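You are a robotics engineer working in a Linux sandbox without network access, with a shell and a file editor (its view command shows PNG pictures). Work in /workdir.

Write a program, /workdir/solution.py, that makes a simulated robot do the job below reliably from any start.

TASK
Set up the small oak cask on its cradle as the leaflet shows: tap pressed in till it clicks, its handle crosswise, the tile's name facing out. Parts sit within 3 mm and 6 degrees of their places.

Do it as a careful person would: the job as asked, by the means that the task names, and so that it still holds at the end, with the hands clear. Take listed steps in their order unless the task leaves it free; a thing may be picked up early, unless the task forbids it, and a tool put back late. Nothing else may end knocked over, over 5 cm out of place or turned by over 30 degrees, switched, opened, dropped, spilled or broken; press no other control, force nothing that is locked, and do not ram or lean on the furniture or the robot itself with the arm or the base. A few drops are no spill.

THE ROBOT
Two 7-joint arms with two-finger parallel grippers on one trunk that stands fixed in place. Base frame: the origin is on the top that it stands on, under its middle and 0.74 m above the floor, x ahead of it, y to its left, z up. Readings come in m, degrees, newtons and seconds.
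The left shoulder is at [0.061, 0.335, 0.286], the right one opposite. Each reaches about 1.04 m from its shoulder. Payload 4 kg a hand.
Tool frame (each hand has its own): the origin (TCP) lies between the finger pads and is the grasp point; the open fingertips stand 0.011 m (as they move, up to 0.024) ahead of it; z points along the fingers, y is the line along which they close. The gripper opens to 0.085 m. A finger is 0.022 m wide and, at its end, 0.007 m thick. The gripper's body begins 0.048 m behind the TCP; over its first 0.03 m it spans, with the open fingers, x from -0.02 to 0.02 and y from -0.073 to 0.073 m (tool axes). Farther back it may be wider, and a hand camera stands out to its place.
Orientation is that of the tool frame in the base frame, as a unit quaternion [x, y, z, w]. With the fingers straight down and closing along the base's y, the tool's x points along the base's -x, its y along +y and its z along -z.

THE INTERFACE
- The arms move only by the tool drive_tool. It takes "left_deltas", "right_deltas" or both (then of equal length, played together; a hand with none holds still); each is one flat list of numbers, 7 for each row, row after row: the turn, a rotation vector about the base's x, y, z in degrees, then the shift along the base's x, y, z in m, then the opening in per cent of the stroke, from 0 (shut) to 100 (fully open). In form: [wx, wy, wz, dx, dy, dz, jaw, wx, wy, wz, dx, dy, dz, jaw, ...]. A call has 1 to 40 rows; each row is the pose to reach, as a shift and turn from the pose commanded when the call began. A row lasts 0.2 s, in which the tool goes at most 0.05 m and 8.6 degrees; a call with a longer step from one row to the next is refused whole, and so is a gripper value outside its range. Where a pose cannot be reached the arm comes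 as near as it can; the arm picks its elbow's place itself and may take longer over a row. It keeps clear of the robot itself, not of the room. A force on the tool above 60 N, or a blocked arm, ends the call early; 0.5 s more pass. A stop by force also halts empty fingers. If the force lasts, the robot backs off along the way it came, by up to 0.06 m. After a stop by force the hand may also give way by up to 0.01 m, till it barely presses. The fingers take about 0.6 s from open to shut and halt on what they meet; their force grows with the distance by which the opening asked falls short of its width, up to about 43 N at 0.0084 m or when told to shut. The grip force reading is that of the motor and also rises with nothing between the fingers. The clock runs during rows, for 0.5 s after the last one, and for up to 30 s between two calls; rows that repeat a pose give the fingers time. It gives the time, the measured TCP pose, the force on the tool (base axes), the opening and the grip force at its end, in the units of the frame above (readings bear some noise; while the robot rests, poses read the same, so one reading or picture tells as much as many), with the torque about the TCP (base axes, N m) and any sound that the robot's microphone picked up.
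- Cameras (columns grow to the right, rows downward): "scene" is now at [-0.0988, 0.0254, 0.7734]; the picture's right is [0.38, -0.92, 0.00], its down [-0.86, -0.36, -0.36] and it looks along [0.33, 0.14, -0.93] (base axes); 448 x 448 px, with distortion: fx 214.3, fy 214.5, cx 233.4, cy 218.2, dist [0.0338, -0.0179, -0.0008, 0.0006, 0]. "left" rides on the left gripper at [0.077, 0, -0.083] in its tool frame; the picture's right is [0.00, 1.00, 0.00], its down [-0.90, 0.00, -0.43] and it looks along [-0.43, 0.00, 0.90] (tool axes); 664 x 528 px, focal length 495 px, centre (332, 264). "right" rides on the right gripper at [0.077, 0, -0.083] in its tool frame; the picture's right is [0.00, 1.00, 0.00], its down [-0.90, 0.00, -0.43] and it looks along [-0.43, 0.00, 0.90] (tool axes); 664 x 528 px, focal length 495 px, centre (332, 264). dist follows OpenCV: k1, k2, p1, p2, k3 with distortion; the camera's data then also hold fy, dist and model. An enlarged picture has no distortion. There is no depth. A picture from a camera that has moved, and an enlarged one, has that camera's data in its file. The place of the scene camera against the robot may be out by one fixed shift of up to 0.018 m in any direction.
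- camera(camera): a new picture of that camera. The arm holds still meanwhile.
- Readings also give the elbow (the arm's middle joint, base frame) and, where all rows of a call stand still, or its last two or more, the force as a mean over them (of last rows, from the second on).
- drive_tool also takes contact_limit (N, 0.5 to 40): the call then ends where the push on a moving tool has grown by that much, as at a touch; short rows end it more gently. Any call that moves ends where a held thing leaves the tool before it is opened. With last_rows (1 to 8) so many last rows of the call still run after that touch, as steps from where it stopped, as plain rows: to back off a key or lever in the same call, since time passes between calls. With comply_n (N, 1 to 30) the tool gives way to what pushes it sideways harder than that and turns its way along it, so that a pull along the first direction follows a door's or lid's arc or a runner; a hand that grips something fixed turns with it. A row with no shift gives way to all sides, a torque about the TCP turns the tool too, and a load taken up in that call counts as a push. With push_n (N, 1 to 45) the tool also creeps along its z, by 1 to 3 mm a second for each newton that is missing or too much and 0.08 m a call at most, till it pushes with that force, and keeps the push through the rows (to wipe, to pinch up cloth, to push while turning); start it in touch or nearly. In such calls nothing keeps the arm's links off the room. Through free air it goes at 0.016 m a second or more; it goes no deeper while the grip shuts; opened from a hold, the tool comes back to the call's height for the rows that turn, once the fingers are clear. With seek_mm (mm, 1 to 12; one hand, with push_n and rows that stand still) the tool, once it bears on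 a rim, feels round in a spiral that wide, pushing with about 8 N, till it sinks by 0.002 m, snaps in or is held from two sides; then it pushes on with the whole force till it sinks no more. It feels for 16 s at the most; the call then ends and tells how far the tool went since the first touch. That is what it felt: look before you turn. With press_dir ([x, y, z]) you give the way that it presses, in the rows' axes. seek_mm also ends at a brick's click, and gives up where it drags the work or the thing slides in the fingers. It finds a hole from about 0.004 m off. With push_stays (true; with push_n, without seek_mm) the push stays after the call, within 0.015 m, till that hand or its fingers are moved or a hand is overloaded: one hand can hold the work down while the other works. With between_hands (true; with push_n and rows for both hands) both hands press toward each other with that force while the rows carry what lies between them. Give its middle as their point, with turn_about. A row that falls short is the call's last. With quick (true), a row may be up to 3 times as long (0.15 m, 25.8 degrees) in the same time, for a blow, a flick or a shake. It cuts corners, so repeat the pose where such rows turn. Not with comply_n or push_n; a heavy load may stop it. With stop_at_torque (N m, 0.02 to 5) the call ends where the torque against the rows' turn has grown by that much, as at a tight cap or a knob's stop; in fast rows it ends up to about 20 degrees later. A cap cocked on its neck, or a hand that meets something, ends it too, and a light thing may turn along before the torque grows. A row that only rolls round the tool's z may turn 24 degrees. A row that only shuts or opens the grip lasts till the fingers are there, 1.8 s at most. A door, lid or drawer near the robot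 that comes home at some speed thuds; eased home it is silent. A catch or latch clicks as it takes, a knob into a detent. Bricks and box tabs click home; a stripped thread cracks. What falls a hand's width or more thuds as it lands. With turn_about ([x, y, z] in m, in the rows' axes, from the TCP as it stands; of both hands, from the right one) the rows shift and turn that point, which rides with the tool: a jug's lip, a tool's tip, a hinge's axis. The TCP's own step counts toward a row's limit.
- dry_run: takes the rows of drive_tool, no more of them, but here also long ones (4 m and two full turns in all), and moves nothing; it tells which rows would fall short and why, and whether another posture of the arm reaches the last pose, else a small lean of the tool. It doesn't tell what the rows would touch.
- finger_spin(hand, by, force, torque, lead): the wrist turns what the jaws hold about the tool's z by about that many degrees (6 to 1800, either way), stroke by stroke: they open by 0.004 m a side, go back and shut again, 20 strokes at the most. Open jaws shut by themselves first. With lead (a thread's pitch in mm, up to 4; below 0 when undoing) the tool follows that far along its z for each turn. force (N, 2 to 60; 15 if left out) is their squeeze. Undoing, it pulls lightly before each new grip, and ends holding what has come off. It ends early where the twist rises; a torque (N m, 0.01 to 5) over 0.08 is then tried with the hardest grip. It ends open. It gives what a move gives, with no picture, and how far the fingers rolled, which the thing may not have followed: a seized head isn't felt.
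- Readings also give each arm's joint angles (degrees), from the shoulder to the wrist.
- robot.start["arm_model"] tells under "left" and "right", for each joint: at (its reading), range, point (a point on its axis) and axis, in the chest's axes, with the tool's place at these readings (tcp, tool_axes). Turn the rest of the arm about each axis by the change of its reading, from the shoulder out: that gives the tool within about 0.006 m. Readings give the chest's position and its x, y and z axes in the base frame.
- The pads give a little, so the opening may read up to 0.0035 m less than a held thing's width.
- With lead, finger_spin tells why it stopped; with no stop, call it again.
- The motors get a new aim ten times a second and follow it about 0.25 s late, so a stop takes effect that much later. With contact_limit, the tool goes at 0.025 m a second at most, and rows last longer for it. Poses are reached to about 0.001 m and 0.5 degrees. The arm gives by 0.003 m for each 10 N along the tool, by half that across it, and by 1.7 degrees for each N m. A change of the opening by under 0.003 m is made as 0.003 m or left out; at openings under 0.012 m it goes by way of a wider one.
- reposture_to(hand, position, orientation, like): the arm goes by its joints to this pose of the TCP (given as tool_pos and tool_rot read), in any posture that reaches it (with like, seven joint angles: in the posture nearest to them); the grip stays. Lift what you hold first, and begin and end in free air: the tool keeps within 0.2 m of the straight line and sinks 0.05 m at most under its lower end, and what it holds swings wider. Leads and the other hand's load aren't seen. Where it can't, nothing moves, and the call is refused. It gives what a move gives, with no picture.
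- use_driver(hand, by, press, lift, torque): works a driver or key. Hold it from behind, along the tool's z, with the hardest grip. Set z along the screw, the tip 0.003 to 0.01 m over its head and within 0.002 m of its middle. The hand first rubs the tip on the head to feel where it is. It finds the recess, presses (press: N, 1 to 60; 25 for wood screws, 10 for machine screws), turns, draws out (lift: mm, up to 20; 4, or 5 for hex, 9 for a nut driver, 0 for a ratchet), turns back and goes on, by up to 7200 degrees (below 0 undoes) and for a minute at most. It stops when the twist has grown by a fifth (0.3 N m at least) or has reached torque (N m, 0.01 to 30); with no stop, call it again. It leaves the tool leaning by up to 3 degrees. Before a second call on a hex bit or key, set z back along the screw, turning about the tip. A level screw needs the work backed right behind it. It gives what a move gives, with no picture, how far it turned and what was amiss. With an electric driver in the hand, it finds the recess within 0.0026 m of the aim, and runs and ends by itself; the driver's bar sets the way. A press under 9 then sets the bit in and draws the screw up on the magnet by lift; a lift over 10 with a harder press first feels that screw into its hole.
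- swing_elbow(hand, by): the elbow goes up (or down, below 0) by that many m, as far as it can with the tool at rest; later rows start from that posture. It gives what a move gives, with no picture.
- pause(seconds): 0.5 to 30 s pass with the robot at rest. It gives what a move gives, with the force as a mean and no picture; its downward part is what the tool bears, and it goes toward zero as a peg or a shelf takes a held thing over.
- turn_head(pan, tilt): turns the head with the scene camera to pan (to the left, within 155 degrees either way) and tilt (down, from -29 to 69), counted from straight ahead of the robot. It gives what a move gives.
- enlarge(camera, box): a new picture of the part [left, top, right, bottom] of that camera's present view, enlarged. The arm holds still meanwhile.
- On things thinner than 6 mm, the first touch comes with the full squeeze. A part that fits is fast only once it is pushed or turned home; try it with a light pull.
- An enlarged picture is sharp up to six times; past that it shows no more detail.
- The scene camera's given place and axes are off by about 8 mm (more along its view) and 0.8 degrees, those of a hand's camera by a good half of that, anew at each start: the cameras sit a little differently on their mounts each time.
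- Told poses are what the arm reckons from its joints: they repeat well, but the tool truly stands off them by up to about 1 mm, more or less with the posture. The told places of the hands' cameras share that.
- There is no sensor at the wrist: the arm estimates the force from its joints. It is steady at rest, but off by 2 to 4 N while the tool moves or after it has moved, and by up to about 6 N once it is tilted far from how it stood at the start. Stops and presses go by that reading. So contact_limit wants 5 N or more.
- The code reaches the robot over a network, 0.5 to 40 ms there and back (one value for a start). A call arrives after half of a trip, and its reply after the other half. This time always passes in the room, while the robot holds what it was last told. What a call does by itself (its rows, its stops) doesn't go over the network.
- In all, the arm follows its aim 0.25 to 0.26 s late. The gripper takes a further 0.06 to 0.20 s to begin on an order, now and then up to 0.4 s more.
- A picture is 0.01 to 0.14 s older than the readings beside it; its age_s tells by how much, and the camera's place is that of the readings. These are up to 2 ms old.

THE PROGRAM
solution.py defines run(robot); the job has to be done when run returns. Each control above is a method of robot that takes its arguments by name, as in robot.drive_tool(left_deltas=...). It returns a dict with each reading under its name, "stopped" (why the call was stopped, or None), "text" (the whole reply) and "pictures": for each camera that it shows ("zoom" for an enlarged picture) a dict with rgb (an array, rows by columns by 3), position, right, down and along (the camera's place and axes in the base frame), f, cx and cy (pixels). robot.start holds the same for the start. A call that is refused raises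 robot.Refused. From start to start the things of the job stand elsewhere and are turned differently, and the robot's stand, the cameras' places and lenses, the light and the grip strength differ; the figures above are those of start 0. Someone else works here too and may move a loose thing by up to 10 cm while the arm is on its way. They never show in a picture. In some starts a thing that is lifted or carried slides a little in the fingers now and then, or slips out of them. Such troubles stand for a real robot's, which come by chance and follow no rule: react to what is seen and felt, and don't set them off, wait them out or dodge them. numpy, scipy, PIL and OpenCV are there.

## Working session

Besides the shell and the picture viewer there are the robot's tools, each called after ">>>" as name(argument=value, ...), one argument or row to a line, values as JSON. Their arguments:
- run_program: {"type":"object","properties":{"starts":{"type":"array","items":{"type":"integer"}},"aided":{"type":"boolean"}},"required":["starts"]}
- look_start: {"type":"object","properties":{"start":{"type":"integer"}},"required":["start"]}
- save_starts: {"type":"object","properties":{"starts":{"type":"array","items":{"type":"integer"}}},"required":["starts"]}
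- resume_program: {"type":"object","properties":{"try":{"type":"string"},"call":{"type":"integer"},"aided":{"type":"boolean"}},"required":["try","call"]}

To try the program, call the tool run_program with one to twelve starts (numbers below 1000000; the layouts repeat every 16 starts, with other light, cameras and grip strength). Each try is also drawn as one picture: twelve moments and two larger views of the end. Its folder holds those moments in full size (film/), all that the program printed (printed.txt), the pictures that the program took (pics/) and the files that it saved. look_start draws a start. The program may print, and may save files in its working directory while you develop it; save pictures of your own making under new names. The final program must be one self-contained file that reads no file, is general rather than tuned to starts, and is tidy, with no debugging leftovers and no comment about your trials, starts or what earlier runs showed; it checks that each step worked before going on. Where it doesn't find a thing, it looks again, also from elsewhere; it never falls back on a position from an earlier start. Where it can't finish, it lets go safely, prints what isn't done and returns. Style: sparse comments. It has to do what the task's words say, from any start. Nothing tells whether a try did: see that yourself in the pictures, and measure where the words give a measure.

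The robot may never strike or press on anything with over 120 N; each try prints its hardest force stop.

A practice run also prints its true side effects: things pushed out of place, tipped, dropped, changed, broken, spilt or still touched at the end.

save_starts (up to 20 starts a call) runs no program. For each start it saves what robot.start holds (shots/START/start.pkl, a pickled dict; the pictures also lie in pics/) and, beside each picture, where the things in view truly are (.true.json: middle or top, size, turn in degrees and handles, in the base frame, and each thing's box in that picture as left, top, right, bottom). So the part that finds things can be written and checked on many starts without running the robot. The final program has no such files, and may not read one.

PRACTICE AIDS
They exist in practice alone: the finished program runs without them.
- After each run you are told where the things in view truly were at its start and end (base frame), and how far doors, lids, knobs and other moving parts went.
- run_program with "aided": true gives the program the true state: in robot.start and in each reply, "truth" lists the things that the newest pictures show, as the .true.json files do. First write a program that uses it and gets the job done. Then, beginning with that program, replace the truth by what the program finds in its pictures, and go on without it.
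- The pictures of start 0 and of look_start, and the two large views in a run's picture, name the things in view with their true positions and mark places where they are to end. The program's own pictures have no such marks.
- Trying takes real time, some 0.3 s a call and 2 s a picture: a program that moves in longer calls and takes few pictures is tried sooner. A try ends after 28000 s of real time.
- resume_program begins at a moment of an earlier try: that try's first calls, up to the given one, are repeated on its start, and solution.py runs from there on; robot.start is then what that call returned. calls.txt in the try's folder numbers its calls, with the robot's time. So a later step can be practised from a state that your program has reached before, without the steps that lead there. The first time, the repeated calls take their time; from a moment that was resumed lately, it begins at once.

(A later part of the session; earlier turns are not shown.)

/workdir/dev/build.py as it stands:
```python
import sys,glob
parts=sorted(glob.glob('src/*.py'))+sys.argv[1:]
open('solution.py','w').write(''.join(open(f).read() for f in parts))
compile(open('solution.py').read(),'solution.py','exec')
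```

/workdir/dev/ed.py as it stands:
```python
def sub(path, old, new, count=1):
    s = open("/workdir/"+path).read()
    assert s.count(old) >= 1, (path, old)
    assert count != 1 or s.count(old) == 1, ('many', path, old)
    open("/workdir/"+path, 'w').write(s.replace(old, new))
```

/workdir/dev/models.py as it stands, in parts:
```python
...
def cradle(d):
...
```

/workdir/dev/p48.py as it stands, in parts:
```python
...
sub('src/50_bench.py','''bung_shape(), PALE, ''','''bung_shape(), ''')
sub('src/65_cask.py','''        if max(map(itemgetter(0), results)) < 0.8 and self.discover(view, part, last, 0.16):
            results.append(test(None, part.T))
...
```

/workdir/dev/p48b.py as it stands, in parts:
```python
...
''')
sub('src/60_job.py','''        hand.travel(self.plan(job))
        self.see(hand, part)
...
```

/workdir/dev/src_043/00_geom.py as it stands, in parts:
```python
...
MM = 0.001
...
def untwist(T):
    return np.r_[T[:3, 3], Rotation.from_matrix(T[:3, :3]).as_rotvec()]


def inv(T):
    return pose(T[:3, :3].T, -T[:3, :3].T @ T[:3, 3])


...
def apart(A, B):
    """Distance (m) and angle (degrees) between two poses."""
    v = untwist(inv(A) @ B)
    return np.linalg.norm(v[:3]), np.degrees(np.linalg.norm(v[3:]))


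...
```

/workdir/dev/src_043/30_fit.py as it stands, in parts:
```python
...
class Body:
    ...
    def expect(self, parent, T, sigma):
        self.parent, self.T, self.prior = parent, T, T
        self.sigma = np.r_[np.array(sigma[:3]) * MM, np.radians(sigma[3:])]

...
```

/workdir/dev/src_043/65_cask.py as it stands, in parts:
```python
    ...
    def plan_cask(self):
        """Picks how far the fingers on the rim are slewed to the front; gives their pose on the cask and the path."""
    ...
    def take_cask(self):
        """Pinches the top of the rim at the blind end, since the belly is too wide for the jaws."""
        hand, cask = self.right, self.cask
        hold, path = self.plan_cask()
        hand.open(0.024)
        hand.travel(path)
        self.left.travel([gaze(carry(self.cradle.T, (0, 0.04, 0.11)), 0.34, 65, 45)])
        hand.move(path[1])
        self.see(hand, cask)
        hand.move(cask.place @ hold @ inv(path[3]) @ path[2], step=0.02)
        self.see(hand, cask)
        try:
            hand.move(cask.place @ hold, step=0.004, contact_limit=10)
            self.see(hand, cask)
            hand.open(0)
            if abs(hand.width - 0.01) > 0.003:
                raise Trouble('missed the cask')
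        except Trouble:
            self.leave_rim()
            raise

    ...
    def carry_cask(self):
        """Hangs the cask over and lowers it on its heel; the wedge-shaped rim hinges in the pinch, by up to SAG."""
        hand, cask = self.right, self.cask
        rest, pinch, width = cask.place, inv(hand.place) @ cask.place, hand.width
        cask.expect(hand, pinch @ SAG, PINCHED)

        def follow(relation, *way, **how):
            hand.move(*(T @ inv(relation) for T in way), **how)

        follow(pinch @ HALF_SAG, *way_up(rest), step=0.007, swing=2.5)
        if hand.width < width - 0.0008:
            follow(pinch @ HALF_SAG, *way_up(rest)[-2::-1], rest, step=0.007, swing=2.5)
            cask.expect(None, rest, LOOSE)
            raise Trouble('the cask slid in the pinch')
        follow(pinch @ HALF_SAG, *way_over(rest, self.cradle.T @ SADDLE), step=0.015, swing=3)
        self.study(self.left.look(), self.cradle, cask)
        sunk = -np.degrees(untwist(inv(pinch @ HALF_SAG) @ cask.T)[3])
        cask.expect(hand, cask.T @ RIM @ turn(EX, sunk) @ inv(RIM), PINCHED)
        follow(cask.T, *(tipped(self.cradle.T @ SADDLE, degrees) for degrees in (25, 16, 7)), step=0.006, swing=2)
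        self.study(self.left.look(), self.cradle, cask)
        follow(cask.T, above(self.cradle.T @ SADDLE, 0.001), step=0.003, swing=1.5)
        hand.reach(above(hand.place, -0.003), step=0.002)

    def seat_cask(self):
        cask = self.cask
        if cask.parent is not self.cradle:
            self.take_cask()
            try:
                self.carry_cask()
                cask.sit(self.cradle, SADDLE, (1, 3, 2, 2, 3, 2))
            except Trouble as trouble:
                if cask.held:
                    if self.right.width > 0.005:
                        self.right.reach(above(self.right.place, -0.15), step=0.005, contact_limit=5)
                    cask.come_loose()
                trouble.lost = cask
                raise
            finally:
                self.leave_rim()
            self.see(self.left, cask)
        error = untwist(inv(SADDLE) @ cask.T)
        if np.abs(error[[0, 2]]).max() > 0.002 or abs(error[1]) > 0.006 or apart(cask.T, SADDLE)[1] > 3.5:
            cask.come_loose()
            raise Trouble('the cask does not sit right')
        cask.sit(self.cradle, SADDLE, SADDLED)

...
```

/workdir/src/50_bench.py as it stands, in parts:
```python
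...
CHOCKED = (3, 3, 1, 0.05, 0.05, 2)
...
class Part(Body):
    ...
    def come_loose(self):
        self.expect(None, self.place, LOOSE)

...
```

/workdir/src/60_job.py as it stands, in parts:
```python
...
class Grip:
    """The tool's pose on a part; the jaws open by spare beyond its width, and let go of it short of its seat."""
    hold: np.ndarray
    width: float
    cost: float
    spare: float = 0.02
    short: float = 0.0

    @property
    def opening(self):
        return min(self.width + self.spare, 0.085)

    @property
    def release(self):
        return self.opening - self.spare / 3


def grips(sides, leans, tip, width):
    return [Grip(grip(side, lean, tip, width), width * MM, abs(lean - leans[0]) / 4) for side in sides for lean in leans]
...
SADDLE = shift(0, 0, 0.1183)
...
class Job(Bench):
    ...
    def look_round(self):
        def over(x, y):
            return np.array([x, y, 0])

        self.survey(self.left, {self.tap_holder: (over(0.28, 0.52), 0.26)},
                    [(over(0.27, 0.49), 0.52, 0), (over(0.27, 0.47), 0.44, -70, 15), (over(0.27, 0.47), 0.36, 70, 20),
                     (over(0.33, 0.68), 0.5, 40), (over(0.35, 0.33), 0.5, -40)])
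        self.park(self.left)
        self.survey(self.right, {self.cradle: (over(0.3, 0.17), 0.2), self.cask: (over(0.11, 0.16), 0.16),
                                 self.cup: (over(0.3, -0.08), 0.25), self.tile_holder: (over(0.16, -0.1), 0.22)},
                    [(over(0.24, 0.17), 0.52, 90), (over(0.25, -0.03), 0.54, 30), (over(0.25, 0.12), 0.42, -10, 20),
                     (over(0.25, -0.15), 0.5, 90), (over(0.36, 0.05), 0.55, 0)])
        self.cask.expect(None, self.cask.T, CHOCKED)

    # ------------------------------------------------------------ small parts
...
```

```bash
cd /workdir && cat > dev/p49.py <<'EOF'
from ed import sub
sub('src/60_job.py','''        self.cask.expect(None, self.cask.T, CHOCKED)
''','')
sub('src/65_cask.py','''        hand, cask = self.right, self.cask
        hold, path = self.plan_cask()
''','''        hand, cask = self.right, self.cask
        cask.expect(None, cask.place, CHOCKED)
        hold, path = self.plan_cask()
''')
sub('src/65_cask.py','hand.width < width - 0.0008','hand.width < min(width, 0.01) - 0.001')
sub('src/65_cask.py','''    def seat_cask(self):
        cask = self.cask
        if cask.parent is not self.cradle:
''','''    @property
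    def saddled(self):
        seat = self.cradle.T @ SADDLE
        error = np.abs((inv(seat) @ self.cask.place)[:3, 3])
        return (error < np.array([2, 6, 2]) * MM).all() and apart(seat, self.cask.place)[1] < 3.5

    def seat_cask(self):
        cask = self.cask
        if not self.saddled:
''')
sub('src/65_cask.py','''        error = untwist(inv(SADDLE) @ cask.T)
        if np.abs(error[[0, 2]]).max() > 0.002 or abs(error[1]) > 0.006 or apart(cask.T, SADDLE)[1] > 3.5:
            cask.come_loose()
''','''        if not self.saddled:
''')
EOF
PYTHONPATH=dev python3 dev/p49.py && python3 dev/build.py dev/hook.py dev/e14.py && sed -n '/def saddled/,/def hold_down/p' src/65_cask.py
```

```text
    def saddled(self):
        seat = self.cradle.T @ SADDLE
        error = np.abs((inv(seat) @ self.cask.place)[:3, 3])
        return (error < np.array([2, 6, 2]) * MM).all() and apart(seat, self.cask.place)[1] < 3.5

    def seat_cask(self):
        cask = self.cask
        if not self.saddled:
            self.take_cask()
            try:
                self.carry_cask()
                cask.sit(self.cradle, SADDLE, (1, 3, 2, 2, 3, 2))
            except Trouble as trouble:
                if cask.held:
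                    if self.right.width > 0.005:
                        self.right.reach(above(self.right.place, -0.15), step=0.005, contact_limit=5)
                    cask.come_loose()
                trouble.lost = cask
                raise
            finally:
                self.leave_rim()
            self.see(self.left, cask)
        if not self.saddled:
            raise Trouble('the cask does not sit right')
        cask.sit(self.cradle, SADDLE, SADDLED)

    def hold_down(self):
```

>>> resume_program(
  try="035_start4",
  call=65,
)

```text
start 4: the program ran to its end; ended at 224 s after 35 calls; force stops 0; side effects: none; picture: runs/048_start4/film.png
truly, at the start (base frame, m): cask cradle middle [0.306, 0.202, 0.042], turned 90.0 degrees; name tile middle [0.15, -0.124, 0.034], turned 76.0 degrees; drip cup middle [0.272, -0.001, 0.015], turned 127.0 degrees; small oak cask middle [0.094, 0.163, 0.074], turned -166.0 degrees; tap handle middle [0.284, 0.478, 0.032], turned 107.0 degrees; cask bung middle [0.268, 0.531, 0.031], turned 107.0 degrees; wooden tap middle [0.308, 0.399, 0.028], turned -163.0 degrees; tap holder middle [0.289, 0.459, 0.012], turned 107.0 degrees; tile holder middle [0.157, -0.095, 0.012], turned 76.0 degrees; cask chock middle [0.094, 0.163, 0.02], turned 104.0 degrees
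truly, at the end (base frame, m): cask cradle middle [0.308, 0.202, 0.042], turned 90.0 degrees; name tile middle [0.375, 0.17, 0.034], turned 90.0 degrees; drip cup middle [0.286, 0.286, 0.027], turned 129.0 degrees; small oak cask middle [0.287, 0.169, 0.118], turned -180.0 degrees; tap handle middle [0.284, 0.478, 0.032], turned 107.0 degrees; cask bung middle [0.268, 0.531, 0.031], turned 107.0 degrees; vent peg middle [0.168, -0.052, 0.033], turned 76.0 degrees; wooden tap middle [0.308, 0.399, 0.028], turned -163.0 degrees; tap holder middle [0.289, 0.459, 0.012], turned 107.0 degrees; tile holder middle [0.157, -0.095, 0.012], turned 76.0 degrees; cask chock middle [0.095, 0.162, 0.02], turned 103.0 degrees
restoring 035_start4/c065.pkl 0.0
Trying again: the cask is not where it was expected.
```

>>> resume_program(
  try="035_start1",
  call=66,
)

```text
start 1: the program ran to its end; ended at 228 s after 36 calls; force stops 0; side effects: none; picture: runs/049_start1/film.png
truly, at the start (base frame, m): cask cradle middle [0.356, 0.202, 0.042], turned 90.0 degrees; name tile middle [0.147, -0.108, 0.034], turned 58.0 degrees; drip cup middle [0.377, -0.094, 0.015], turned 62.0 degrees; small oak cask middle [0.159, 0.125, 0.074], turned -167.0 degrees; tap handle middle [0.324, 0.578, 0.032], turned 110.0 degrees; cask bung middle [0.305, 0.629, 0.031], turned 110.0 degrees; vent peg middle [0.187, -0.045, 0.033], turned 58.0 degrees; wooden tap middle [0.352, 0.5, 0.028], turned -160.0 degrees; tap holder middle [0.33, 0.559, 0.012], turned 110.0 degrees; cask chock middle [0.159, 0.125, 0.02], turned 103.0 degrees; tile holder middle [0.163, -0.083, 0.012], turned 58.0 degrees
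truly, at the end (base frame, m): cask cradle middle [0.356, 0.203, 0.042], turned 90.0 degrees; name tile middle [0.424, 0.17, 0.034], turned 90.0 degrees; drip cup middle [0.336, 0.287, 0.027], turned 62.0 degrees; small oak cask middle [0.335, 0.168, 0.119], turned 180.0 degrees; tap handle middle [0.324, 0.578, 0.032], turned 110.0 degrees; cask bung middle [0.305, 0.629, 0.031], turned 110.0 degrees; vent peg middle [0.187, -0.045, 0.033], turned 58.0 degrees; wooden tap middle [0.352, 0.5, 0.028], turned -160.0 degrees; tile holder middle [0.163, -0.083, 0.012], turned 58.0 degrees; cask chock middle [0.171, 0.121, 0.02], turned 114.0 degrees
restoring 035_start1/c066.pkl 0.0
Trying again: the cask is not where it was expected.
```

>>> resume_program(
  try="035_start14",
  call=65,
)

```text
start 14: the program ran to its end; ended at 201 s after 18 calls; force stops 0; side effects: none; picture: runs/050_start14/film.png
truly, at the start (base frame, m): cask cradle middle [0.306, 0.153, 0.042], turned 90.0 degrees; name tile middle [0.106, -0.126, 0.034], turned 84.0 degrees; drip cup middle [0.347, -0.029, 0.015], turned 117.0 degrees; small oak cask middle [0.121, 0.162, 0.074], turned 162.0 degrees; tap handle middle [0.235, 0.466, 0.032], turned 111.0 degrees; cask bung middle [0.216, 0.517, 0.031], turned 111.0 degrees; vent peg middle [0.114, -0.052, 0.033], turned 84.0 degrees; wooden tap middle [0.264, 0.389, 0.028], turned -159.0 degrees; tap holder middle [0.242, 0.447, 0.012], turned 111.0 degrees; tile holder middle [0.109, -0.096, 0.012], turned 84.0 degrees; cask chock middle [0.121, 0.162, 0.02], turned 72.0 degrees
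truly, at the end (base frame, m): cask cradle middle [0.305, 0.152, 0.042], turned 90.0 degrees; name tile middle [0.372, 0.119, 0.034], turned 90.0 degrees; drip cup middle [0.284, 0.238, 0.029], turned 119.0 degrees; small oak cask middle [0.285, 0.2, 0.114], turned 170.0 degrees; tap handle middle [0.235, 0.466, 0.032], turned 111.0 degrees; cask bung middle [0.216, 0.517, 0.031], turned 111.0 degrees; vent peg middle [0.114, -0.052, 0.033], turned 84.0 degrees; wooden tap middle [0.264, 0.389, 0.028], turned -159.0 degrees; cask chock middle [0.12, 0.159, 0.02], turned 72.0 degrees; tap holder middle [0.242, 0.447, 0.012], turned 111.0 degrees; tile holder middle [0.109, -0.096, 0.012], turned 84.0 degrees
restoring 035_start14/c065.pkl 0.0
Trying again: the cask is not where it was expected.
lost the cask
```

```bash
cd /workdir && python3 dev/build.py dev/hook.py && cp -r src dev/src_051 && df -h /workdir | tail -1 && du -sh runs
```

```text
/dev/vda        252G  7.5G   74G  10% /
6.0G	runs
```

>>> run_program(
  starts=[176,177,178,179,182,183,184,185,186,189,190,191],
)

```text
start 176: the program ran to its end; ended at 427 s after 221 calls; force stops 0; side effects: none; picture: runs/051_start176/film.png
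truly, at the start (base frame, m): cask cradle middle [0.256, 0.153, 0.042], turned 90.0 degrees; name tile middle [0.155, -0.102, 0.034], turned 103.0 degrees; drip cup middle [0.268, -0.156, 0.015], turned 95.0 degrees; small oak cask middle [0.086, 0.16, 0.074], turned 174.0 degrees; tap handle middle [0.243, 0.448, 0.032], turned 107.0 degrees; wooden tap middle [0.268, 0.369, 0.028], turned -163.0 degrees; tap holder middle [0.249, 0.429, 0.012], turned 107.0 degrees; tile holder middle [0.148, -0.072, 0.012], turned 103.0 degrees; cask chock middle [0.086, 0.16, 0.02], turned 84.0 degrees
truly, at the end (base frame, m): cask cradle middle [0.256, 0.153, 0.042], turned 90.0 degrees; name tile middle [0.323, 0.121, 0.034], turned 89.0 degrees; drip cup middle [0.235, 0.237, 0.027], turned 96.0 degrees; small oak cask middle [0.235, 0.122, 0.118], turned 180.0 degrees; tap handle middle [0.235, 0.238, 0.108], turned 90.0 degrees; cask bung middle [0.235, 0.121, 0.181], turned 120.0 degrees; vent peg middle [0.235, 0.122, 0.199], turned 90.0 degrees; wooden tap middle [0.235, 0.21, 0.084], turned 180.0 degrees; tap holder middle [0.248, 0.428, 0.012], turned 107.0 degrees; tile holder middle [0.148, -0.072, 0.012], turned 103.0 degrees
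The cask is set up.

start 177: the program ran to its end; ended at 424 s after 219 calls; force stops 0; side effects: none; picture: runs/051_start177/film.png
truly, at the start (base frame, m): cask cradle middle [0.356, 0.202, 0.042], turned 90.0 degrees; name tile middle [0.147, -0.108, 0.034], turned 58.0 degrees; drip cup middle [0.377, -0.094, 0.015], turned 62.0 degrees; small oak cask middle [0.159, 0.125, 0.074], turned -167.0 degrees; tap handle middle [0.324, 0.578, 0.032], turned 110.0 degrees; cask bung middle [0.305, 0.629, 0.031], turned 110.0 degrees; wooden tap middle [0.352, 0.5, 0.028], turned -160.0 degrees; tap holder middle [0.33, 0.559, 0.012], turned 110.0 degrees; cask chock middle [0.159, 0.125, 0.02], turned 103.0 degrees; tile holder middle [0.163, -0.083, 0.012], turned 58.0 degrees
truly, at the end (base frame, m): cask cradle middle [0.357, 0.202, 0.042], turned 90.0 degrees; name tile middle [0.424, 0.17, 0.034], turned 90.0 degrees; drip cup middle [0.336, 0.286, 0.027], turned 63.0 degrees; small oak cask middle [0.336, 0.168, 0.118], turned -180.0 degrees; tap handle middle [0.336, 0.285, 0.108], turned 90.0 degrees; cask bung middle [0.336, 0.168, 0.181], turned 120.0 degrees; vent peg middle [0.337, 0.169, 0.199], turned 60.0 degrees; wooden tap middle [0.336, 0.257, 0.084], turned -180.0 degrees; tap holder middle [0.33, 0.559, 0.012], turned 110.0 degrees; tile holder middle [0.163, -0.083, 0.012], turned 58.0 degrees
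The cask is set up.

start 178: the program ran to its end; ended at 433 s after 219 calls; force stops 0; side effects: none; picture: runs/051_start178/film.png
truly, at the start (base frame, m): cask cradle middle [0.356, 0.202, 0.042], turned 90.0 degrees; name tile middle [0.161, -0.066, 0.034], turned 127.0 degrees; drip cup middle [0.385, 0.01, 0.015], turned 82.0 degrees; small oak cask middle [0.132, 0.156, 0.074], turned -147.0 degrees; tap handle middle [0.267, 0.537, 0.032], turned 111.0 degrees; cask bung middle [0.247, 0.588, 0.031], turned 111.0 degrees; vent peg middle [0.115, -0.006, 0.033], turned 127.0 degrees; wooden tap middle [0.297, 0.46, 0.028], turned -159.0 degrees; tap holder middle [0.274, 0.518, 0.012], turned 111.0 degrees; tile holder middle [0.142, -0.042, 0.012], turned 127.0 degrees; cask chock middle [0.132, 0.156, 0.02], turned 123.0 degrees
truly, at the end (base frame, m): cask cradle middle [0.356, 0.203, 0.042], turned 90.0 degrees; name tile middle [0.423, 0.17, 0.034], turned 90.0 degrees; drip cup middle [0.336, 0.287, 0.027], turned 88.0 degrees; small oak cask middle [0.335, 0.171, 0.118], turned 180.0 degrees; tap handle middle [0.335, 0.287, 0.108], turned 90.0 degrees; cask bung middle [0.336, 0.17, 0.181], turned 119.0 degrees; vent peg middle [0.335, 0.17, 0.199], turned 120.0 degrees; wooden tap middle [0.335, 0.259, 0.084], turned 180.0 degrees; tap holder middle [0.274, 0.518, 0.012], turned 111.0 degrees; tile holder middle [0.142, -0.042, 0.012], turned 127.0 degrees
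The cask is set up.

start 179: the program ran to its end; ended at 429 s after 217 calls; force stops 0; side effects: none; picture: runs/051_start179/film.png
truly, at the start (base frame, m): cask cradle middle [0.356, 0.202, 0.042], turned 90.0 degrees; name tile middle [0.201, -0.064, 0.034], turned 73.0 degrees; small oak cask middle [0.164, 0.154, 0.074], turned -173.0 degrees; tap handle middle [0.196, 0.491, 0.032], turned 96.0 degrees; cask bung middle [0.19, 0.546, 0.031], turned 96.0 degrees; vent peg middle [0.223, 0.008, 0.033], turned 73.0 degrees; wooden tap middle [0.204, 0.409, 0.028], turned -174.0 degrees; tile holder middle [0.21, -0.035, 0.012], turned 73.0 degrees; cask chock middle [0.164, 0.154, 0.02], turned 97.0 degrees; tap holder middle [0.198, 0.472, 0.012], turned 96.0 degrees
truly, at the end (base frame, m): cask cradle middle [0.357, 0.202, 0.042], turned 90.0 degrees; name tile middle [0.424, 0.171, 0.034], turned 91.0 degrees; drip cup middle [0.336, 0.287, 0.027], turned 112.0 degrees; small oak cask middle [0.336, 0.17, 0.118], turned -180.0 degrees; tap handle middle [0.335, 0.286, 0.108], turned 90.0 degrees; cask bung middle [0.336, 0.17, 0.181], turned 90.0 degrees; vent peg middle [0.337, 0.17, 0.199], turned 60.0 degrees; wooden tap middle [0.336, 0.259, 0.084], turned -180.0 degrees; tap holder middle [0.198, 0.471, 0.012], turned 96.0 degrees; tile holder middle [0.21, -0.035, 0.012], turned 73.0 degrees
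The cask is set up.

start 182: the program ran to its end; ended at 443 s after 197 calls; force stops 0; side effects: none; picture: runs/051_start182/film.png
truly, at the start (base frame, m): cask cradle middle [0.306, 0.152, 0.042], turned 90.0 degrees; name tile middle [0.142, -0.14, 0.034], turned 114.0 degrees; drip cup middle [0.332, -0.048, 0.015], turned 128.0 degrees; small oak cask middle [0.095, 0.15, 0.074], turned -175.0 degrees; tap handle middle [0.257, 0.454, 0.032], turned 61.0 degrees; cask bung middle [0.283, 0.502, 0.031], turned 61.0 degrees; vent peg middle [0.111, -0.072, 0.033], turned 114.0 degrees; wooden tap middle [0.217, 0.382, 0.028], turned 151.0 degrees; tile holder middle [0.13, -0.113, 0.012], turned 114.0 degrees; tap holder middle [0.247, 0.436, 0.012], turned 61.0 degrees; cask chock middle [0.095, 0.15, 0.02], turned 95.0 degrees
truly, at the end (base frame, m): cask cradle middle [0.308, 0.153, 0.042], turned 90.0 degrees; name tile middle [0.376, 0.121, 0.034], turned 91.0 degrees; drip cup middle [0.287, 0.237, 0.027], turned 131.0 degrees; small oak cask middle [0.287, 0.121, 0.118], turned -180.0 degrees; tap handle middle [0.257, 0.454, 0.032], turned 61.0 degrees; cask bung middle [0.283, 0.502, 0.031], turned 61.0 degrees; vent peg middle [0.111, -0.072, 0.033], turned 114.0 degrees; wooden tap middle [0.275, 0.209, 0.086], turned -180.0 degrees; tap holder middle [0.247, 0.436, 0.012], turned 61.0 degrees; tile holder middle [0.13, -0.113, 0.012], turned 114.0 degrees
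Trying again: the right hand was stopped on its way.
Trying again: the tap did not go in.
Trying again: the tap is not where it was expected.
Trying again: the tap does not sit right.
Trying again: the tap does not sit right.
Gave up, since the tap does not sit right. Not done: the tap, the handle, centring the cask, the bung, the vent peg, the last check.

start 183: the program ran to its end; ended at 466 s after 227 calls; force stops 0; side effects: none; picture: runs/051_start183/film.png
truly, at the start (base frame, m): cask cradle middle [0.256, 0.203, 0.042], turned 90.0 degrees; name tile middle [0.167, -0.083, 0.034], turned 89.0 degrees; drip cup middle [0.304, -0.044, 0.015], turned 69.0 degrees; small oak cask middle [0.053, 0.16, 0.074], turned -159.0 degrees; tap handle middle [0.198, 0.466, 0.032], turned 127.0 degrees; cask bung middle [0.165, 0.51, 0.031], turned 127.0 degrees; vent peg middle [0.169, -0.008, 0.033], turned 89.0 degrees; wooden tap middle [0.248, 0.401, 0.028], turned -143.0 degrees; tile holder middle [0.168, -0.053, 0.012], turned 89.0 degrees; tap holder middle [0.21, 0.45, 0.012], turned 127.0 degrees; cask chock middle [0.053, 0.16, 0.02], turned 111.0 degrees
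truly, at the end (base frame, m): cask cradle middle [0.256, 0.202, 0.042], turned 90.0 degrees; name tile middle [0.324, 0.17, 0.034], turned 90.0 degrees; drip cup middle [0.235, 0.286, 0.027], turned 75.0 degrees; small oak cask middle [0.235, 0.169, 0.118], turned -180.0 degrees; tap handle middle [0.234, 0.286, 0.108], turned 91.0 degrees; cask bung middle [0.236, 0.17, 0.181], turned 115.0 degrees; vent peg middle [0.235, 0.17, 0.199], turned 90.0 degrees; wooden tap middle [0.235, 0.258, 0.084], turned -180.0 degrees; tap holder middle [0.21, 0.45, 0.012], turned 125.0 degrees; tile holder middle [0.168, -0.053, 0.012], turned 89.0 degrees
Trying again: the cup is not where it was expected.
The cask is set up.

start 184: the program ran to its end; ended at 438 s after 219 calls; force stops 0; side effects: none; picture: runs/051_start184/film.png
truly, at the start (base frame, m): cask cradle middle [0.256, 0.102, 0.042], turned 90.0 degrees; name tile middle [0.128, -0.191, 0.034], turned 74.0 degrees; drip cup middle [0.297, -0.136, 0.015], turned 106.0 degrees; small oak cask middle [0.061, 0.172, 0.074], turned -158.0 degrees; tap handle middle [0.274, 0.403, 0.032], turned 128.0 degrees; cask bung middle [0.241, 0.447, 0.031], turned 128.0 degrees; vent peg middle [0.149, -0.119, 0.033], turned 74.0 degrees; wooden tap middle [0.325, 0.338, 0.028], turned -142.0 degrees; tap holder middle [0.286, 0.387, 0.012], turned 128.0 degrees; tile holder middle [0.137, -0.162, 0.012], turned 74.0 degrees
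truly, at the end (base frame, m): cask cradle middle [0.256, 0.102, 0.042], turned 90.0 degrees; name tile middle [0.322, 0.069, 0.034], turned 90.0 degrees; drip cup middle [0.235, 0.186, 0.027], turned 106.0 degrees; small oak cask middle [0.235, 0.069, 0.118], turned 180.0 degrees; tap handle middle [0.235, 0.185, 0.108], turned -90.0 degrees; cask bung middle [0.235, 0.069, 0.181], turned 120.0 degrees; vent peg middle [0.235, 0.069, 0.199], turned 59.0 degrees; wooden tap middle [0.235, 0.158, 0.084], turned 180.0 degrees; tap holder middle [0.286, 0.387, 0.012], turned 128.0 degrees; tile holder middle [0.137, -0.162, 0.012], turned 74.0 degrees
The cask is set up.

start 185: the program ran to its end; ended at 433 s after 221 calls; force stops 0; side effects: none; picture: runs/051_start185/film.png
truly, at the start (base frame, m): cask cradle middle [0.306, 0.153, 0.042], turned 90.0 degrees; name tile middle [0.113, -0.098, 0.034], turned 86.0 degrees; drip cup middle [0.36, -0.033, 0.015], turned 127.0 degrees; small oak cask middle [0.078, 0.158, 0.074], turned -178.0 degrees; tap handle middle [0.3, 0.492, 0.032], turned 115.0 degrees; cask bung middle [0.277, 0.542, 0.031], turned 115.0 degrees; wooden tap middle [0.334, 0.417, 0.028], turned -155.0 degrees; tap holder middle [0.308, 0.474, 0.012], turned 115.0 degrees
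truly, at the end (base frame, m): cask cradle middle [0.306, 0.153, 0.042], turned 90.0 degrees; name tile middle [0.373, 0.121, 0.034], turned 90.0 degrees; drip cup middle [0.285, 0.238, 0.027], turned 127.0 degrees; small oak cask middle [0.285, 0.12, 0.118], turned 180.0 degrees; tap handle middle [0.285, 0.236, 0.108], turned 90.0 degrees; cask bung middle [0.285, 0.12, 0.181], turned 134.0 degrees; vent peg middle [0.285, 0.121, 0.199], turned 90.0 degrees; wooden tap middle [0.285, 0.209, 0.084], turned 180.0 degrees; tap holder middle [0.308, 0.474, 0.012], turned 115.0 degrees; tile holder middle [0.115, -0.068, 0.012], turned 86.0 degrees
The cask is set up.

start 186: the program ran to its end; ended at 441 s after 220 calls; force stops 0; side effects: none; picture: runs/051_start186/film.png
truly, at the start (base frame, m): cask cradle middle [0.306, 0.152, 0.042], turned 90.0 degrees; name tile middle [0.148, -0.173, 0.034], turned 110.0 degrees; drip cup middle [0.351, -0.119, 0.015], turned 103.0 degrees; small oak cask middle [0.103, 0.151, 0.074], turned -163.0 degrees; tap handle middle [0.262, 0.435, 0.032], turned 125.0 degrees; cask bung middle [0.231, 0.48, 0.031], turned 125.0 degrees; vent peg middle [0.122, -0.103, 0.033], turned 110.0 degrees; wooden tap middle [0.309, 0.366, 0.028], turned -145.0 degrees; tap holder middle [0.273, 0.418, 0.012], turned 125.0 degrees; tile holder middle [0.137, -0.145, 0.012], turned 110.0 degrees; cask chock middle [0.103, 0.151, 0.02], turned 107.0 degrees
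truly, at the end (base frame, m): cask cradle middle [0.306, 0.153, 0.042], turned 90.0 degrees; name tile middle [0.373, 0.12, 0.034], turned 90.0 degrees; drip cup middle [0.286, 0.237, 0.027], turned 104.0 degrees; small oak cask middle [0.285, 0.12, 0.118], turned 180.0 degrees; tap handle middle [0.285, 0.236, 0.108], turned -90.0 degrees; cask bung middle [0.285, 0.12, 0.181], turned 120.0 degrees; vent peg middle [0.286, 0.12, 0.199], turned 120.0 degrees; wooden tap middle [0.285, 0.209, 0.084], turned 180.0 degrees; tap holder middle [0.275, 0.417, 0.012], turned 125.0 degrees; tile holder middle [0.137, -0.145, 0.012], turned 110.0 degrees
The cask is set up.

start 189: the program ran to its end; ended at 422 s after 216 calls; force stops 0; side effects: none; picture: runs/051_start189/film.png
truly, at the start (base frame, m): cask cradle middle [0.306, 0.152, 0.042], turned 90.0 degrees; name tile middle [0.121, -0.105, 0.034], turned 67.0 degrees; drip cup middle [0.377, -0.095, 0.015], turned 102.0 degrees; small oak cask middle [0.072, 0.163, 0.074], turned -176.0 degrees; tap handle middle [0.283, 0.439, 0.032], turned 95.0 degrees; cask bung middle [0.278, 0.494, 0.031], turned 95.0 degrees; wooden tap middle [0.29, 0.357, 0.028], turned -175.0 degrees; tap holder middle [0.285, 0.419, 0.012], turned 95.0 degrees; tile holder middle [0.132, -0.078, 0.012], turned 67.0 degrees
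truly, at the end (base frame, m): cask cradle middle [0.307, 0.152, 0.042], turned 90.0 degrees; name tile middle [0.374, 0.12, 0.034], turned 90.0 degrees; drip cup middle [0.286, 0.236, 0.027], turned 102.0 degrees; small oak cask middle [0.286, 0.12, 0.118], turned -180.0 degrees; tap handle middle [0.285, 0.236, 0.108], turned 90.0 degrees; cask bung middle [0.286, 0.12, 0.181], turned 90.0 degrees; vent peg middle [0.287, 0.12, 0.199], turned 60.0 degrees; wooden tap middle [0.286, 0.208, 0.084], turned -180.0 degrees; tap holder middle [0.285, 0.419, 0.012], turned 95.0 degrees; tile holder middle [0.132, -0.078, 0.012], turned 67.0 degrees
The cask is set up.

start 190: the program ran to its end; ended at 463 s after 227 calls; force stops 0; side effects: none; picture: runs/051_start190/film.png
truly, at the start (base frame, m): cask cradle middle [0.306, 0.152, 0.042], turned 90.0 degrees; name tile middle [0.106, -0.126, 0.034], turned 84.0 degrees; drip cup middle [0.347, -0.029, 0.015], turned 117.0 degrees; small oak cask middle [0.121, 0.162, 0.074], turned 162.0 degrees; tap handle middle [0.235, 0.466, 0.032], turned 111.0 degrees; cask bung middle [0.216, 0.517, 0.031], turned 111.0 degrees; vent peg middle [0.114, -0.052, 0.033], turned 84.0 degrees; wooden tap middle [0.265, 0.388, 0.028], turned -159.0 degrees; tap holder middle [0.242, 0.447, 0.012], turned 111.0 degrees; tile holder middle [0.109, -0.096, 0.012], turned 84.0 degrees; cask chock middle [0.121, 0.162, 0.02], turned 72.0 degrees
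truly, at the end (base frame, m): cask cradle middle [0.306, 0.153, 0.042], turned 90.0 degrees; name tile middle [0.373, 0.121, 0.034], turned 91.0 degrees; drip cup middle [0.285, 0.236, 0.027], turned 120.0 degrees; small oak cask middle [0.285, 0.12, 0.118], turned -180.0 degrees; tap handle middle [0.284, 0.237, 0.108], turned 90.0 degrees; cask bung middle [0.286, 0.12, 0.181], turned 104.0 degrees; vent peg middle [0.286, 0.12, 0.199], turned 124.0 degrees; wooden tap middle [0.285, 0.209, 0.084], turned -180.0 degrees; tap holder middle [0.242, 0.447, 0.012], turned 110.0 degrees; tile holder middle [0.109, -0.096, 0.012], turned 84.0 degrees
Trying again: the cup is not where it was expected.
The cask is set up.

start 191: the program ran to its end; ended at 443 s after 219 calls; force stops 0; side effects: none; picture: runs/051_start191/film.png
truly, at the start (base frame, m): cask cradle middle [0.306, 0.252, 0.042], turned 90.0 degrees; name tile middle [0.132, -0.07, 0.034], turned 95.0 degrees; drip cup middle [0.225, 0.01, 0.015], turned 67.0 degrees; small oak cask middle [0.11, 0.17, 0.074], turned 158.0 degrees; tap handle middle [0.32, 0.534, 0.032], turned 70.0 degrees; cask bung middle [0.339, 0.586, 0.031], turned 70.0 degrees; vent peg middle [0.125, 0.005, 0.033], turned 95.0 degrees; wooden tap middle [0.292, 0.457, 0.028], turned 160.0 degrees; tap holder middle [0.313, 0.516, 0.012], turned 70.0 degrees; tile holder middle [0.129, -0.04, 0.012], turned 95.0 degrees
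truly, at the end (base frame, m): cask cradle middle [0.307, 0.253, 0.042], turned 90.0 degrees; name tile middle [0.374, 0.22, 0.034], turned 91.0 degrees; drip cup middle [0.286, 0.337, 0.027], turned 68.0 degrees; small oak cask middle [0.286, 0.22, 0.118], turned -180.0 degrees; tap handle middle [0.286, 0.336, 0.108], turned 90.0 degrees; cask bung middle [0.286, 0.22, 0.181], turned 75.0 degrees; vent peg middle [0.287, 0.22, 0.199], turned 119.0 degrees; wooden tap middle [0.286, 0.308, 0.084], turned -180.0 degrees; tap holder middle [0.313, 0.516, 0.012], turned 70.0 degrees; tile holder middle [0.129, -0.04, 0.012], turned 95.0 degrees
The cask is set up.
```

```bash
cd /workdir && awk '/== seat_cask/{f=1} f' runs/051_start182/log.txt | sed 's/J \[[^]]*\]//' | cut -c1-210 | awk '/== fit_part tap/{g=1} g' | head -150
```

```text
== fit_part tap 95
== take tap 95
== plan tap 95
   plan: side 61.0 90.0 lean 20.0 roll 0.0
  96 repos l [242.7 427.3 289.8] F [2.1, -0.7, 0.2] [-1.1, 4.1, -1.9] w 85.3 g 0.1    
  97 drive l [242.7 426.3  98.6] F [2.9, -1.3, 1.2] [-1.2, 4.2, -1.8] w 85.3 g 0.1    
98 see l slack [-0.01  1.01 -1.12 -0.16 -0.01 -0.01]
      tap holder 1.00 moved [-0.69 -0.02 -0.01 -0.   -0.01 -0.11] 
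      tap 0.89 moved [ 1.28  0.08  0.39 -0.13  0.19 -0.17] seat [ 0.58  0.12  0.38 -0.13  0.17 -0.06]
  99 drive l [239.9 420.8  84.4] F [3.2, -1.4, -0.6] [-1.1, 4.2, -1.8] w 44.4 g 0.1    
  100 drive l [235.1 411.7  50.5] F [1.9, -0.1, 2.4] [-1.2, 4.2, -1.8] w 44.4 g 0.1    
101 see l slack [-0.01  0.54 -0.53 -0.13 -0.   -0.  ]
      tap holder 0.65 moved [ 0.82 -0.17 -0.01 -0.   -0.02 -0.1 ] 
      tap 0.84 moved [-0.73 -0.18 -0.17  0.23  0.56  0.21] seat [ 0.66 -0.17  0.26  0.09  0.72  0.24]
  102 drive l [235.2 411.7  50.7] F [2.1, -0.2, 2.6] [-1.1, 4.2, -1.8] w 23.9 g 51.1    
  103 drive l [235.2 412.2  76.2] F [2.1, -1.3, 1.7] [-1.1, 4.2, -1.8] w 23.9 g 50.5    
== hold_down  103
  104 drive r [292.8  -5.9 163.2] F [2.3, -1.3, 1.8] [-1.1, 4.2, -1.9] w 63.6 g 0.0    
  105 drive r [293.2  -6.1 289.9] F [2.2, -1.5, 1.9] [-1.6, 3.2, -1.4] w 63.6 g 0.0    
  106 repos r [286.4  84.4 290.1] F [2.2, -1.4, 1.9] [0.6, -0.3, -1.0] w 63.6 g 0.1    
  107 drive r [286.6  85.  246.7] F [2.2, -1.3, 1.8] [1.2, 1.2, -0.7] w 63.6 g 0.0    
108 see r slack [-0.05 -0.43  0.68  0.01  0.01  0.01]
      cradle 0.86 moved [-1.15 -1.34  0.01 -0.01 -0.    0.24] 
      cask 0.72 moved [-0.88 -1.49  0.12 -0.09 -0.05  0.01] seat [-0.1  -1.01  0.2  -0.33  0.32 -0.1 ]
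  109 drive r [285.4  94.  195.8] F [2.1, -1.3, 1.9] [0.4, 0.1, 0.2] w 63.6 g 0.0    
  110 drive r [285.   95.3 188.7] F [2.2, -1.6, 1.8] [-1.1, -0.9, 6.7] w 64.4 g 3.5    
  111 drive r [285.6  96.1 187.2] F [2.1, -1.4, 1.7] [0.2, -0.6, 20.7] w 67.2 g 10.9    
  112 drive r [284.1  96.3 186.9] F [2.2, -1.4, 1.8] [-6.0, -4.8, 33.5] w 67.2 g 17.5    
  113 drive r [284.1  96.2 186.7] F [2.4, -1.4, 1.8] [-2.1, -2.3, 40.5] w 67.6 g 18.7    
  114 drive r [283.9  96.2 186.7] F [2.1, -1.3, 1.9] [-1.5, -1.7, 41.8] w 67.6 g 19.0    
== set_in tap 114
  115 drive l [284.9 288.3 104.5] F [1.4, 0.3, 1.3] [-1.5, -1.7, 41.7] w 23.9 g 50.7    
116 see l slack [-0.01  0.15 -0.09 -0.04  0.03  0.03]
      cradle 0.65 moved [ 0.33  1.01 -0.    0.    0.01 -0.18] 
      cask 0.32 moved [ 0.44  2.01 -0.19  0.33 -0.31 -0.08] seat [ 0. -0.  0.  0.  0.  0.]
      tap 0.75 moved [ 0.57  0.35 -0.64  0.19 -0.48 -0.02] inhand [-2.57  0.05 15.43]
  117 drive l [285.2 269.1 106.4] F [0.5, -0.1, 0.5] [-1.6, -2.0, 41.8] w 23.9 g 51.0    
118 see l slack [-0.03  0.25 -0.25 -0.06  0.02  0.02]
      cradle 0.67 moved [ 0.64 -0.13 -0.    0.    0.01  0.04] 
      cask 0.11 moved [ 0.65 -0.13 -0.    0.    0.01  0.04] seat [ 0. -0.  0.  0.  0.  0.]
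      tap 0.79 moved [ 0.21  0.3   0.26 -0.22  0.02 -0.11] inhand [-2.72  0.11 15.63]
  119 drive l [285.7 263.9 106.8] F [1.3, 0.5, 1.8] [-1.6, -1.8, 41.6] w 23.9 g 50.6    
  120 drive l [286.6 261.6 106.2] F [-1.3, 19.3, 2.7] [-1.6, -2.4, 41.8] w 23.9 g 50.5    
  121 drive l [285.7 268.4 106.1] F [1.5, -0.1, 2.5] [-1.7, -2.5, 41.7] w 23.9 g 50.5    
122 see l slack [ 0.02  0.04 -0.04 -0.02  0.02  0.01]
      cradle 0.60 moved [-0.52 -0.02  0.    0.    0.   -0.  ] 
      cask 0.12 moved [-0.48  2.97 -0.07 -0.06  0.16 -0.02] seat [ 0.03  2.99 -0.07 -0.06  0.16 -0.01]
      tap 0.78 moved [ 0.15 -0.23 -0.59 -0.04  0.12 -0.02] inhand [-2.75  0.12 15.68]
  123 drive l [285.9 267.2 106.2] F [0.8, 0.2, 2.2] [-1.7, -2.4, 42.0] w 23.9 g 50.3    
  124 drive l [286.  261.4 106.8] F [-0.4, 11.6, 0.0] [-1.7, -2.4, 42.2] w 23.9 g 50.6    
  125 drive l [285.4 271.8 106.3] F [2.3, -1.7, 0.6] [-1.7, -2.5, 41.9] w 23.9 g 50.4    
126 see l slack [-0.02  0.19 -0.19 -0.05  0.01  0.01]
      cradle 0.61 moved [ 0.43 -0.   -0.    0.    0.    0.01] 
      cask 0.06 moved [ 0.39 -0.13 -0.01 -0.01  0.37  0.04] seat [-0.01  2.87 -0.08 -0.07  0.52  0.01]
      tap 0.79 moved [-0.31 -0.21  0.37  0.01 -0.02  0.14] inhand [-2.73  0.1  15.64]
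  127 drive l [285.7 266.5 104.3] F [1.8, 0.4, -0.4] [-1.7, -2.3, 41.8] w 23.9 g 50.8    
  128 drive l [286.4 261.5 105.2] F [-1.0, 12.6, 1.9] [-1.7, -2.4, 41.9] w 23.9 g 51.2    
  129 drive l [286.2 271.1 106.4] F [0.6, -1.0, -1.6] [-1.8, -2.4, 41.7] w 23.9 g 51.4    
130 see l slack [ 0.05 -0.22  0.24 -0.   -0.08 -0.09]
      cradle 0.57 moved [-1.09  0.54  0.    0.01 -0.02  0.02] 
      cask 0.16 moved [-1.84 -0.43 -0.1  -0.1   2.41  0.43] seat [-0.71  1.91 -0.17 -0.17  2.95  0.42]
      tap 0.79 moved [ 0.19  0.17 -0.85 -0.24  0.01  0.02] inhand [-2.74  0.1  15.64]
  131 drive l [282.1 266.1 108.6] F [0.0, -1.0, -0.5] [-1.8, -2.3, 41.7] w 23.9 g 50.5    
  132 drive l [282.2 261.6 109.3] F [-2.6, 13.0, -0.1] [-1.7, -2.5, 41.8] w 23.9 g 50.5    
  133 drive l [282.4 271.  106.8] F [0.6, 0.2, -0.7] [-1.8, -2.5, 41.7] w 23.9 g 51.0    
134 see l slack [-0.08  0.4  -0.44 -0.08 -0.01  0.01]
      cradle 0.62 moved [ 1.22 -0.88 -0.01 -0.    0.   -0.01] 
      cask 0.31 moved [ 1.71  1.    0.12  0.04 -0.57 -0.28] seat [-0.23  3.8  -0.13 -0.13  2.38  0.15]
      tap 0.77 moved [-0.05 -0.04  1.14  0.25 -0.12 -0.02] inhand [-2.76  0.08 15.66]
  135 drive l [284.  267.5 106.2] F [1.8, -0.2, 0.5] [-1.9, -2.4, 41.6] w 23.9 g 50.3    
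  136 drive l [284.3 261.6 106.1] F [-0.3, 12.1, 1.0] [-1.8, -2.3, 41.5] w 23.9 g 50.9    
  137 drive l [285.  271.8 105.3] F [1.6, -0.5, 2.4] [-1.7, -2.3, 41.5] w 23.9 g 50.4    
138 see l slack [-0.02  0.28 -0.27 -0.05  0.02  0.02]
      cradle 0.65 moved [ 0.08  0.12 -0.   -0.    0.   -0.01] 
      cask 0.28 moved [ 0.3  -3.67  0.13  0.13 -2.38 -0.16] seat [0. 0. 0. 0. 0. 0.]
      tap 0.81 moved [-0.1   0.14 -0.07 -0.03 -0.08 -0.04] inhand [-2.7  0.1 15.6]
  139 drive l [286.9 263.4 106.4] F [1.4, -1.7, 1.2] [-1.8, -2.3, 41.5] w 23.9 g 50.8    
  140 drive l [287.6 261.2 107.3] F [-2.4, 17.7, 2.7] [-2.1, -2.9, 41.5] w 23.9 g 51.2    
  141 drive l [286.3 267.8 106.1] F [2.1, -1.2, -0.6] [-2.1, -3.1, 41.5] w 23.9 g 51.2    
142 see l slack [ 0.   -0.05  0.05 -0.02  0.01  0.01]
      cradle 0.58 moved [-0.04  0.08  0.    0.01  0.    0.  ] 
      cask 0.17 moved [-0.08  2.94 -0.08 -0.07  0.39  0.03] seat [-0.05  2.87 -0.08 -0.08  0.39  0.03]
      tap 0.85 moved [ 0.36 -0.03 -0.55 -0.11  0.02 -0.07] inhand [-2.74  0.15 15.68]
  143 drive l [285.3 266.9 102.8] F [1.9, -0.9, -0.7] [-2.1, -3.0, 41.3] w 23.9 g 50.6    
  144 drive l [286.7 261.5 102.4] F [0.2, 12.4, 0.2] [-2.0, -3.0, 41.4] w 23.9 g 50.8    
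  145 drive l [285.8 271.2 106.2] F [-0.2, 2.1, -0.4] [-2.0, -3.1, 41.3] w 23.9 g 51.3    
146 see l slack [-0.03  0.3  -0.31 -0.05  0.01  0.02]
      cradle 0.68 moved [ 0.56 -0.21 -0.   -0.    0.    0.02] 
      cask 0.15 moved [ 0.61 -3.07  0.08  0.07 -0.39 -0.01] seat [-0.  0.  0.  0.  0.  0.]
      tap 0.80 moved [-0.22  0.13  0.53  0.08 -0.08  0.02] inhand [-2.72  0.12 15.66]
  147 drive l [286.5 263.6 110.8] F [0.8, 2.5, -0.9] [-2.0, -2.9, 41.4] w 23.9 g 50.9    
  148 drive l [287.1 261.4 110.5] F [-4.2, 21.6, 1.8] [-1.9, -3.1, 41.4] w 23.9 g 50.4    
  149 drive l [286.7 290.9 106.5] F [-0.2, -0.4, -0.7] [-1.9, -3.3, 41.4] w 23.9 g 50.6    
!! TROUBLE in set_in the tap did not go in
!! TROUBLE in fit_part the tap did not go in
PRINT Trying again: the tap did not go in.
== recover  149
  150 drive l [286.3 290.7 290.1] F [0.7, -1.0, -0.8] [-1.7, -3.0, 41.3] w 23.9 g 51.0    
  151 repos l [359.7 639.7 300.5] F [2.1, -1.5, 1.4] [-1.7, -3.0, 41.2] w 23.9 g 50.3    
  152 drive r [284.1  96.3 190.5] F [2.2, -1.5, 1.3] [0.7, -1.0, -0.5] w 74.8 g 0.1    
  153 drive r [284.2  95.6 290.2] F [2.2, -1.5, 1.5] [0.9, 0.1, 0.1] w 74.8 g 0.0    
  154 repos r [ 400.  -250.2  300. ] F [2.4, -1.7, 1.5] [0.8, 0.1, -0.1] w 74.8 g 0.0    
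== fit_part tap 154
== hold_down  154
  155 drive r [ 400.  -250.1  300. ] F [2.3, -1.4, 1.4] [0.8, -0.1, 0.0] w 64.8 g 0.1    
  156 repos r [286.6  83.8 289.6] F [2.2, -1.5, 1.5] [0.8, 0.3, 1.2] w 64.8 g 0.1    
  157 drive r [286.1  84.1 247.4] F [2.4, -1.5, 1.5] [0.4, 0.4, 0.5] w 64.8 g 0.1    
158 see r slack [-0.01 -0.16  0.23  0.02  0.01  0.01]
      cradle 0.87 moved [-0.11 -0.1   0.   -0.   -0.    0.1 ] 
      cask 0.83 moved [-0.18 -0.5   0.09 -0.06  0.21  0.01] seat [-0.07 -0.4   0.09 -0.06  0.21 -0.09]
  159 drive r [287.3  94.4 195.7] F [2.4, -1.5, 1.4] [0.8, -0.4, 0.4] w 64.8 g 0.1    
  160 drive r [286.7  95.4 188.2] F [2.3, -1.5, 1.5] [0.0, -3.0, 7.5] w 65.2 g 2.0    
  161 drive r [286.5  95.4 188.4] F [2.5, -1.6, 1.3] [-2.3, -5.2, 22.6] w 63.1 g 8.8    
  162 drive r [286.7  95.5 186.5] F [2.4, -1.6, 1.6] [-0.8, -1.2, 31.6] w 68.5 g 19.5    
  163 drive r [286.5  95.5 186.4] F [2.4, -1.6, 1.4] [-1.6, -3.4, 43.0] w 68.7 g 24.7    
  164 repos l [286.1 286.2 290.1] F [0.0, -1.4, -0.6] [-1.0, -3.4, 42.6] w 23.9 g 50.7    
  165 drive l [286.7 286.3 136.2] F [0.1, -1.5, 2.0] [-1.0, -3.3, 42.4] w 23.9 g 50.9    
== set_in tap 165
  166 drive l [286.  291.2 105.8] F [0.8, -0.6, 1.8] [-0.8, -3.2, 42.4] w 23.9 g 50.8    
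167 see l slack [ 0.    0.09 -0.04 -0.04  0.02  0.02]
      cradle 0.61 moved [-0.05  0.82 -0.    0.    0.01 -0.15] 
      cask 0.36 moved [ 0.03  1.21 -0.08  0.06 -0.2  -0.06] seat [-0. -0.  0.  0.  0.  0.]
      tap 0.72 moved [-0.47  0.07 -1.37 -0.14  2.01 -0.08] inhand [-2.37  0.23 16.05]
  168 drive l [286.7 269.5 106.3] F [0.9, 0.1, 0.7] [-0.8, -3.0, 42.4] w 23.9 g 50.5    
169 see l slack [-0.02  0.33 -0.33 -0.07  0.02  0.03]
      cradle 0.69 moved [ 0.7  -0.35 -0.   -0.    0.01  0.09] 
      cask 0.05 moved [ 0.71 -0.35 -0.   -0.    0.01  0.09] seat [-0. -0.  0.  0.  0.  0.]
      tap 0.69 moved [-0.08  0.07  0.47 -0.21  0.04 -0.01] inhand [-2.47  0.18 16.12]
  170 drive l [287.3 264.5 106.5] F [2.1, -0.8, -0.2] [-0.7, -2.9, 42.3] w 23.9 g 50.9    
  171 drive l [286.8 262.8 106.9] F [-2.9, 21.4, 3.7] [-0.6, -3.2, 42.4] w 23.9 g 51.5    
  172 drive l [287.  269.3 106.6] F [2.0, -1.8, 0.9] [-0.5, -3.4, 42.3] w 23.9 g 50.8    
173 see l slack [ 0.05 -0.31  0.34  0.03 -0.06 -0.08]
      cradle 0.54 moved [-1.29  1.16  0.    0.01 -0.02 -0.02] 
      cask 0.45 moved [-2.38  3.5   0.06  0.09 12.08  0.66] seat [-1.06  2.36  0.05  0.08 12.1   0.68]
      tap 0.71 moved [-0.34  0.09 -1.27 -0.22  0.02 -0.19] inhand [-2.35  0.18 16.03]
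  174 drive l [280.  267.4 107.7] F [1.8, 1.7, -0.4] [-0.5, -3.2, 42.3] w 23.9 g 51.1    
  175 drive l [279.5 258.2 108. ] F [-1.2, 2.5, -2.7] [-0.5, -3.0, 42.3] w 23.9 g 51.0    
  176 drive l [280.1 246.8 107.7] F [-1.4, 2.1, -3.8] [-0.5, -3.0, 42.2] w 23.9 g 50.8    
  177 drive l [281.  246.1 108.6] F [2.5, 0.4, -2.0] [-0.4, -2.9, 42.2] w 37.7 g 0.1    
  178 drive l [288.1 261.7 145.3] F [1.0, -1.8, -0.5] [-0.2, -2.8, 42.1] w 37.7 g 0.1    
179 see l slack [-0.11  0.12 -0.16 -0.04 -0.01  0.02]
      cradle 0.71 moved [ 1.78 -0.74 -0.    0.    0.    0.15] 
      cask 0.52 moved [ 2.76 -1.1   0.47 -0.16 -5.39 -0.26] seat [-0.03  2.04 -0.06 -0.07  6.71  0.28]
      tap 0.80 moved [ 0.41  0.71 -1.31  1.93 -2.12 -1.28] seat [-0.22 -5.66 -1.74 -3.5  -2.02 -1.08]
== hold_down  179
== press_home tap 179
  180 drive l [288.3 282.8 135.9] F [1.4, -0.7, 0.6] [-0.3, -2.7, 42.0] w 0.0 g 41.2    
  181 drive l [285.2 272.8 108.9] F [0.2, 0.8, 1.9] [-0.2, -2.6, 42.0] w 0.0 g 40.7    
  182 drive l [286.6 269.1 108.4] F [0.3, 8.6, 2.7] [-0.1, -2.6, 42.0] w 0.0 g 41.0    
  183 drive l [286.8 268.6 108.9] [286.9  96.1 185.7] F [0.6, 10.4, 2.2] [-0.7, -1.6, 43.8] w 0.0 g 41.0    
```

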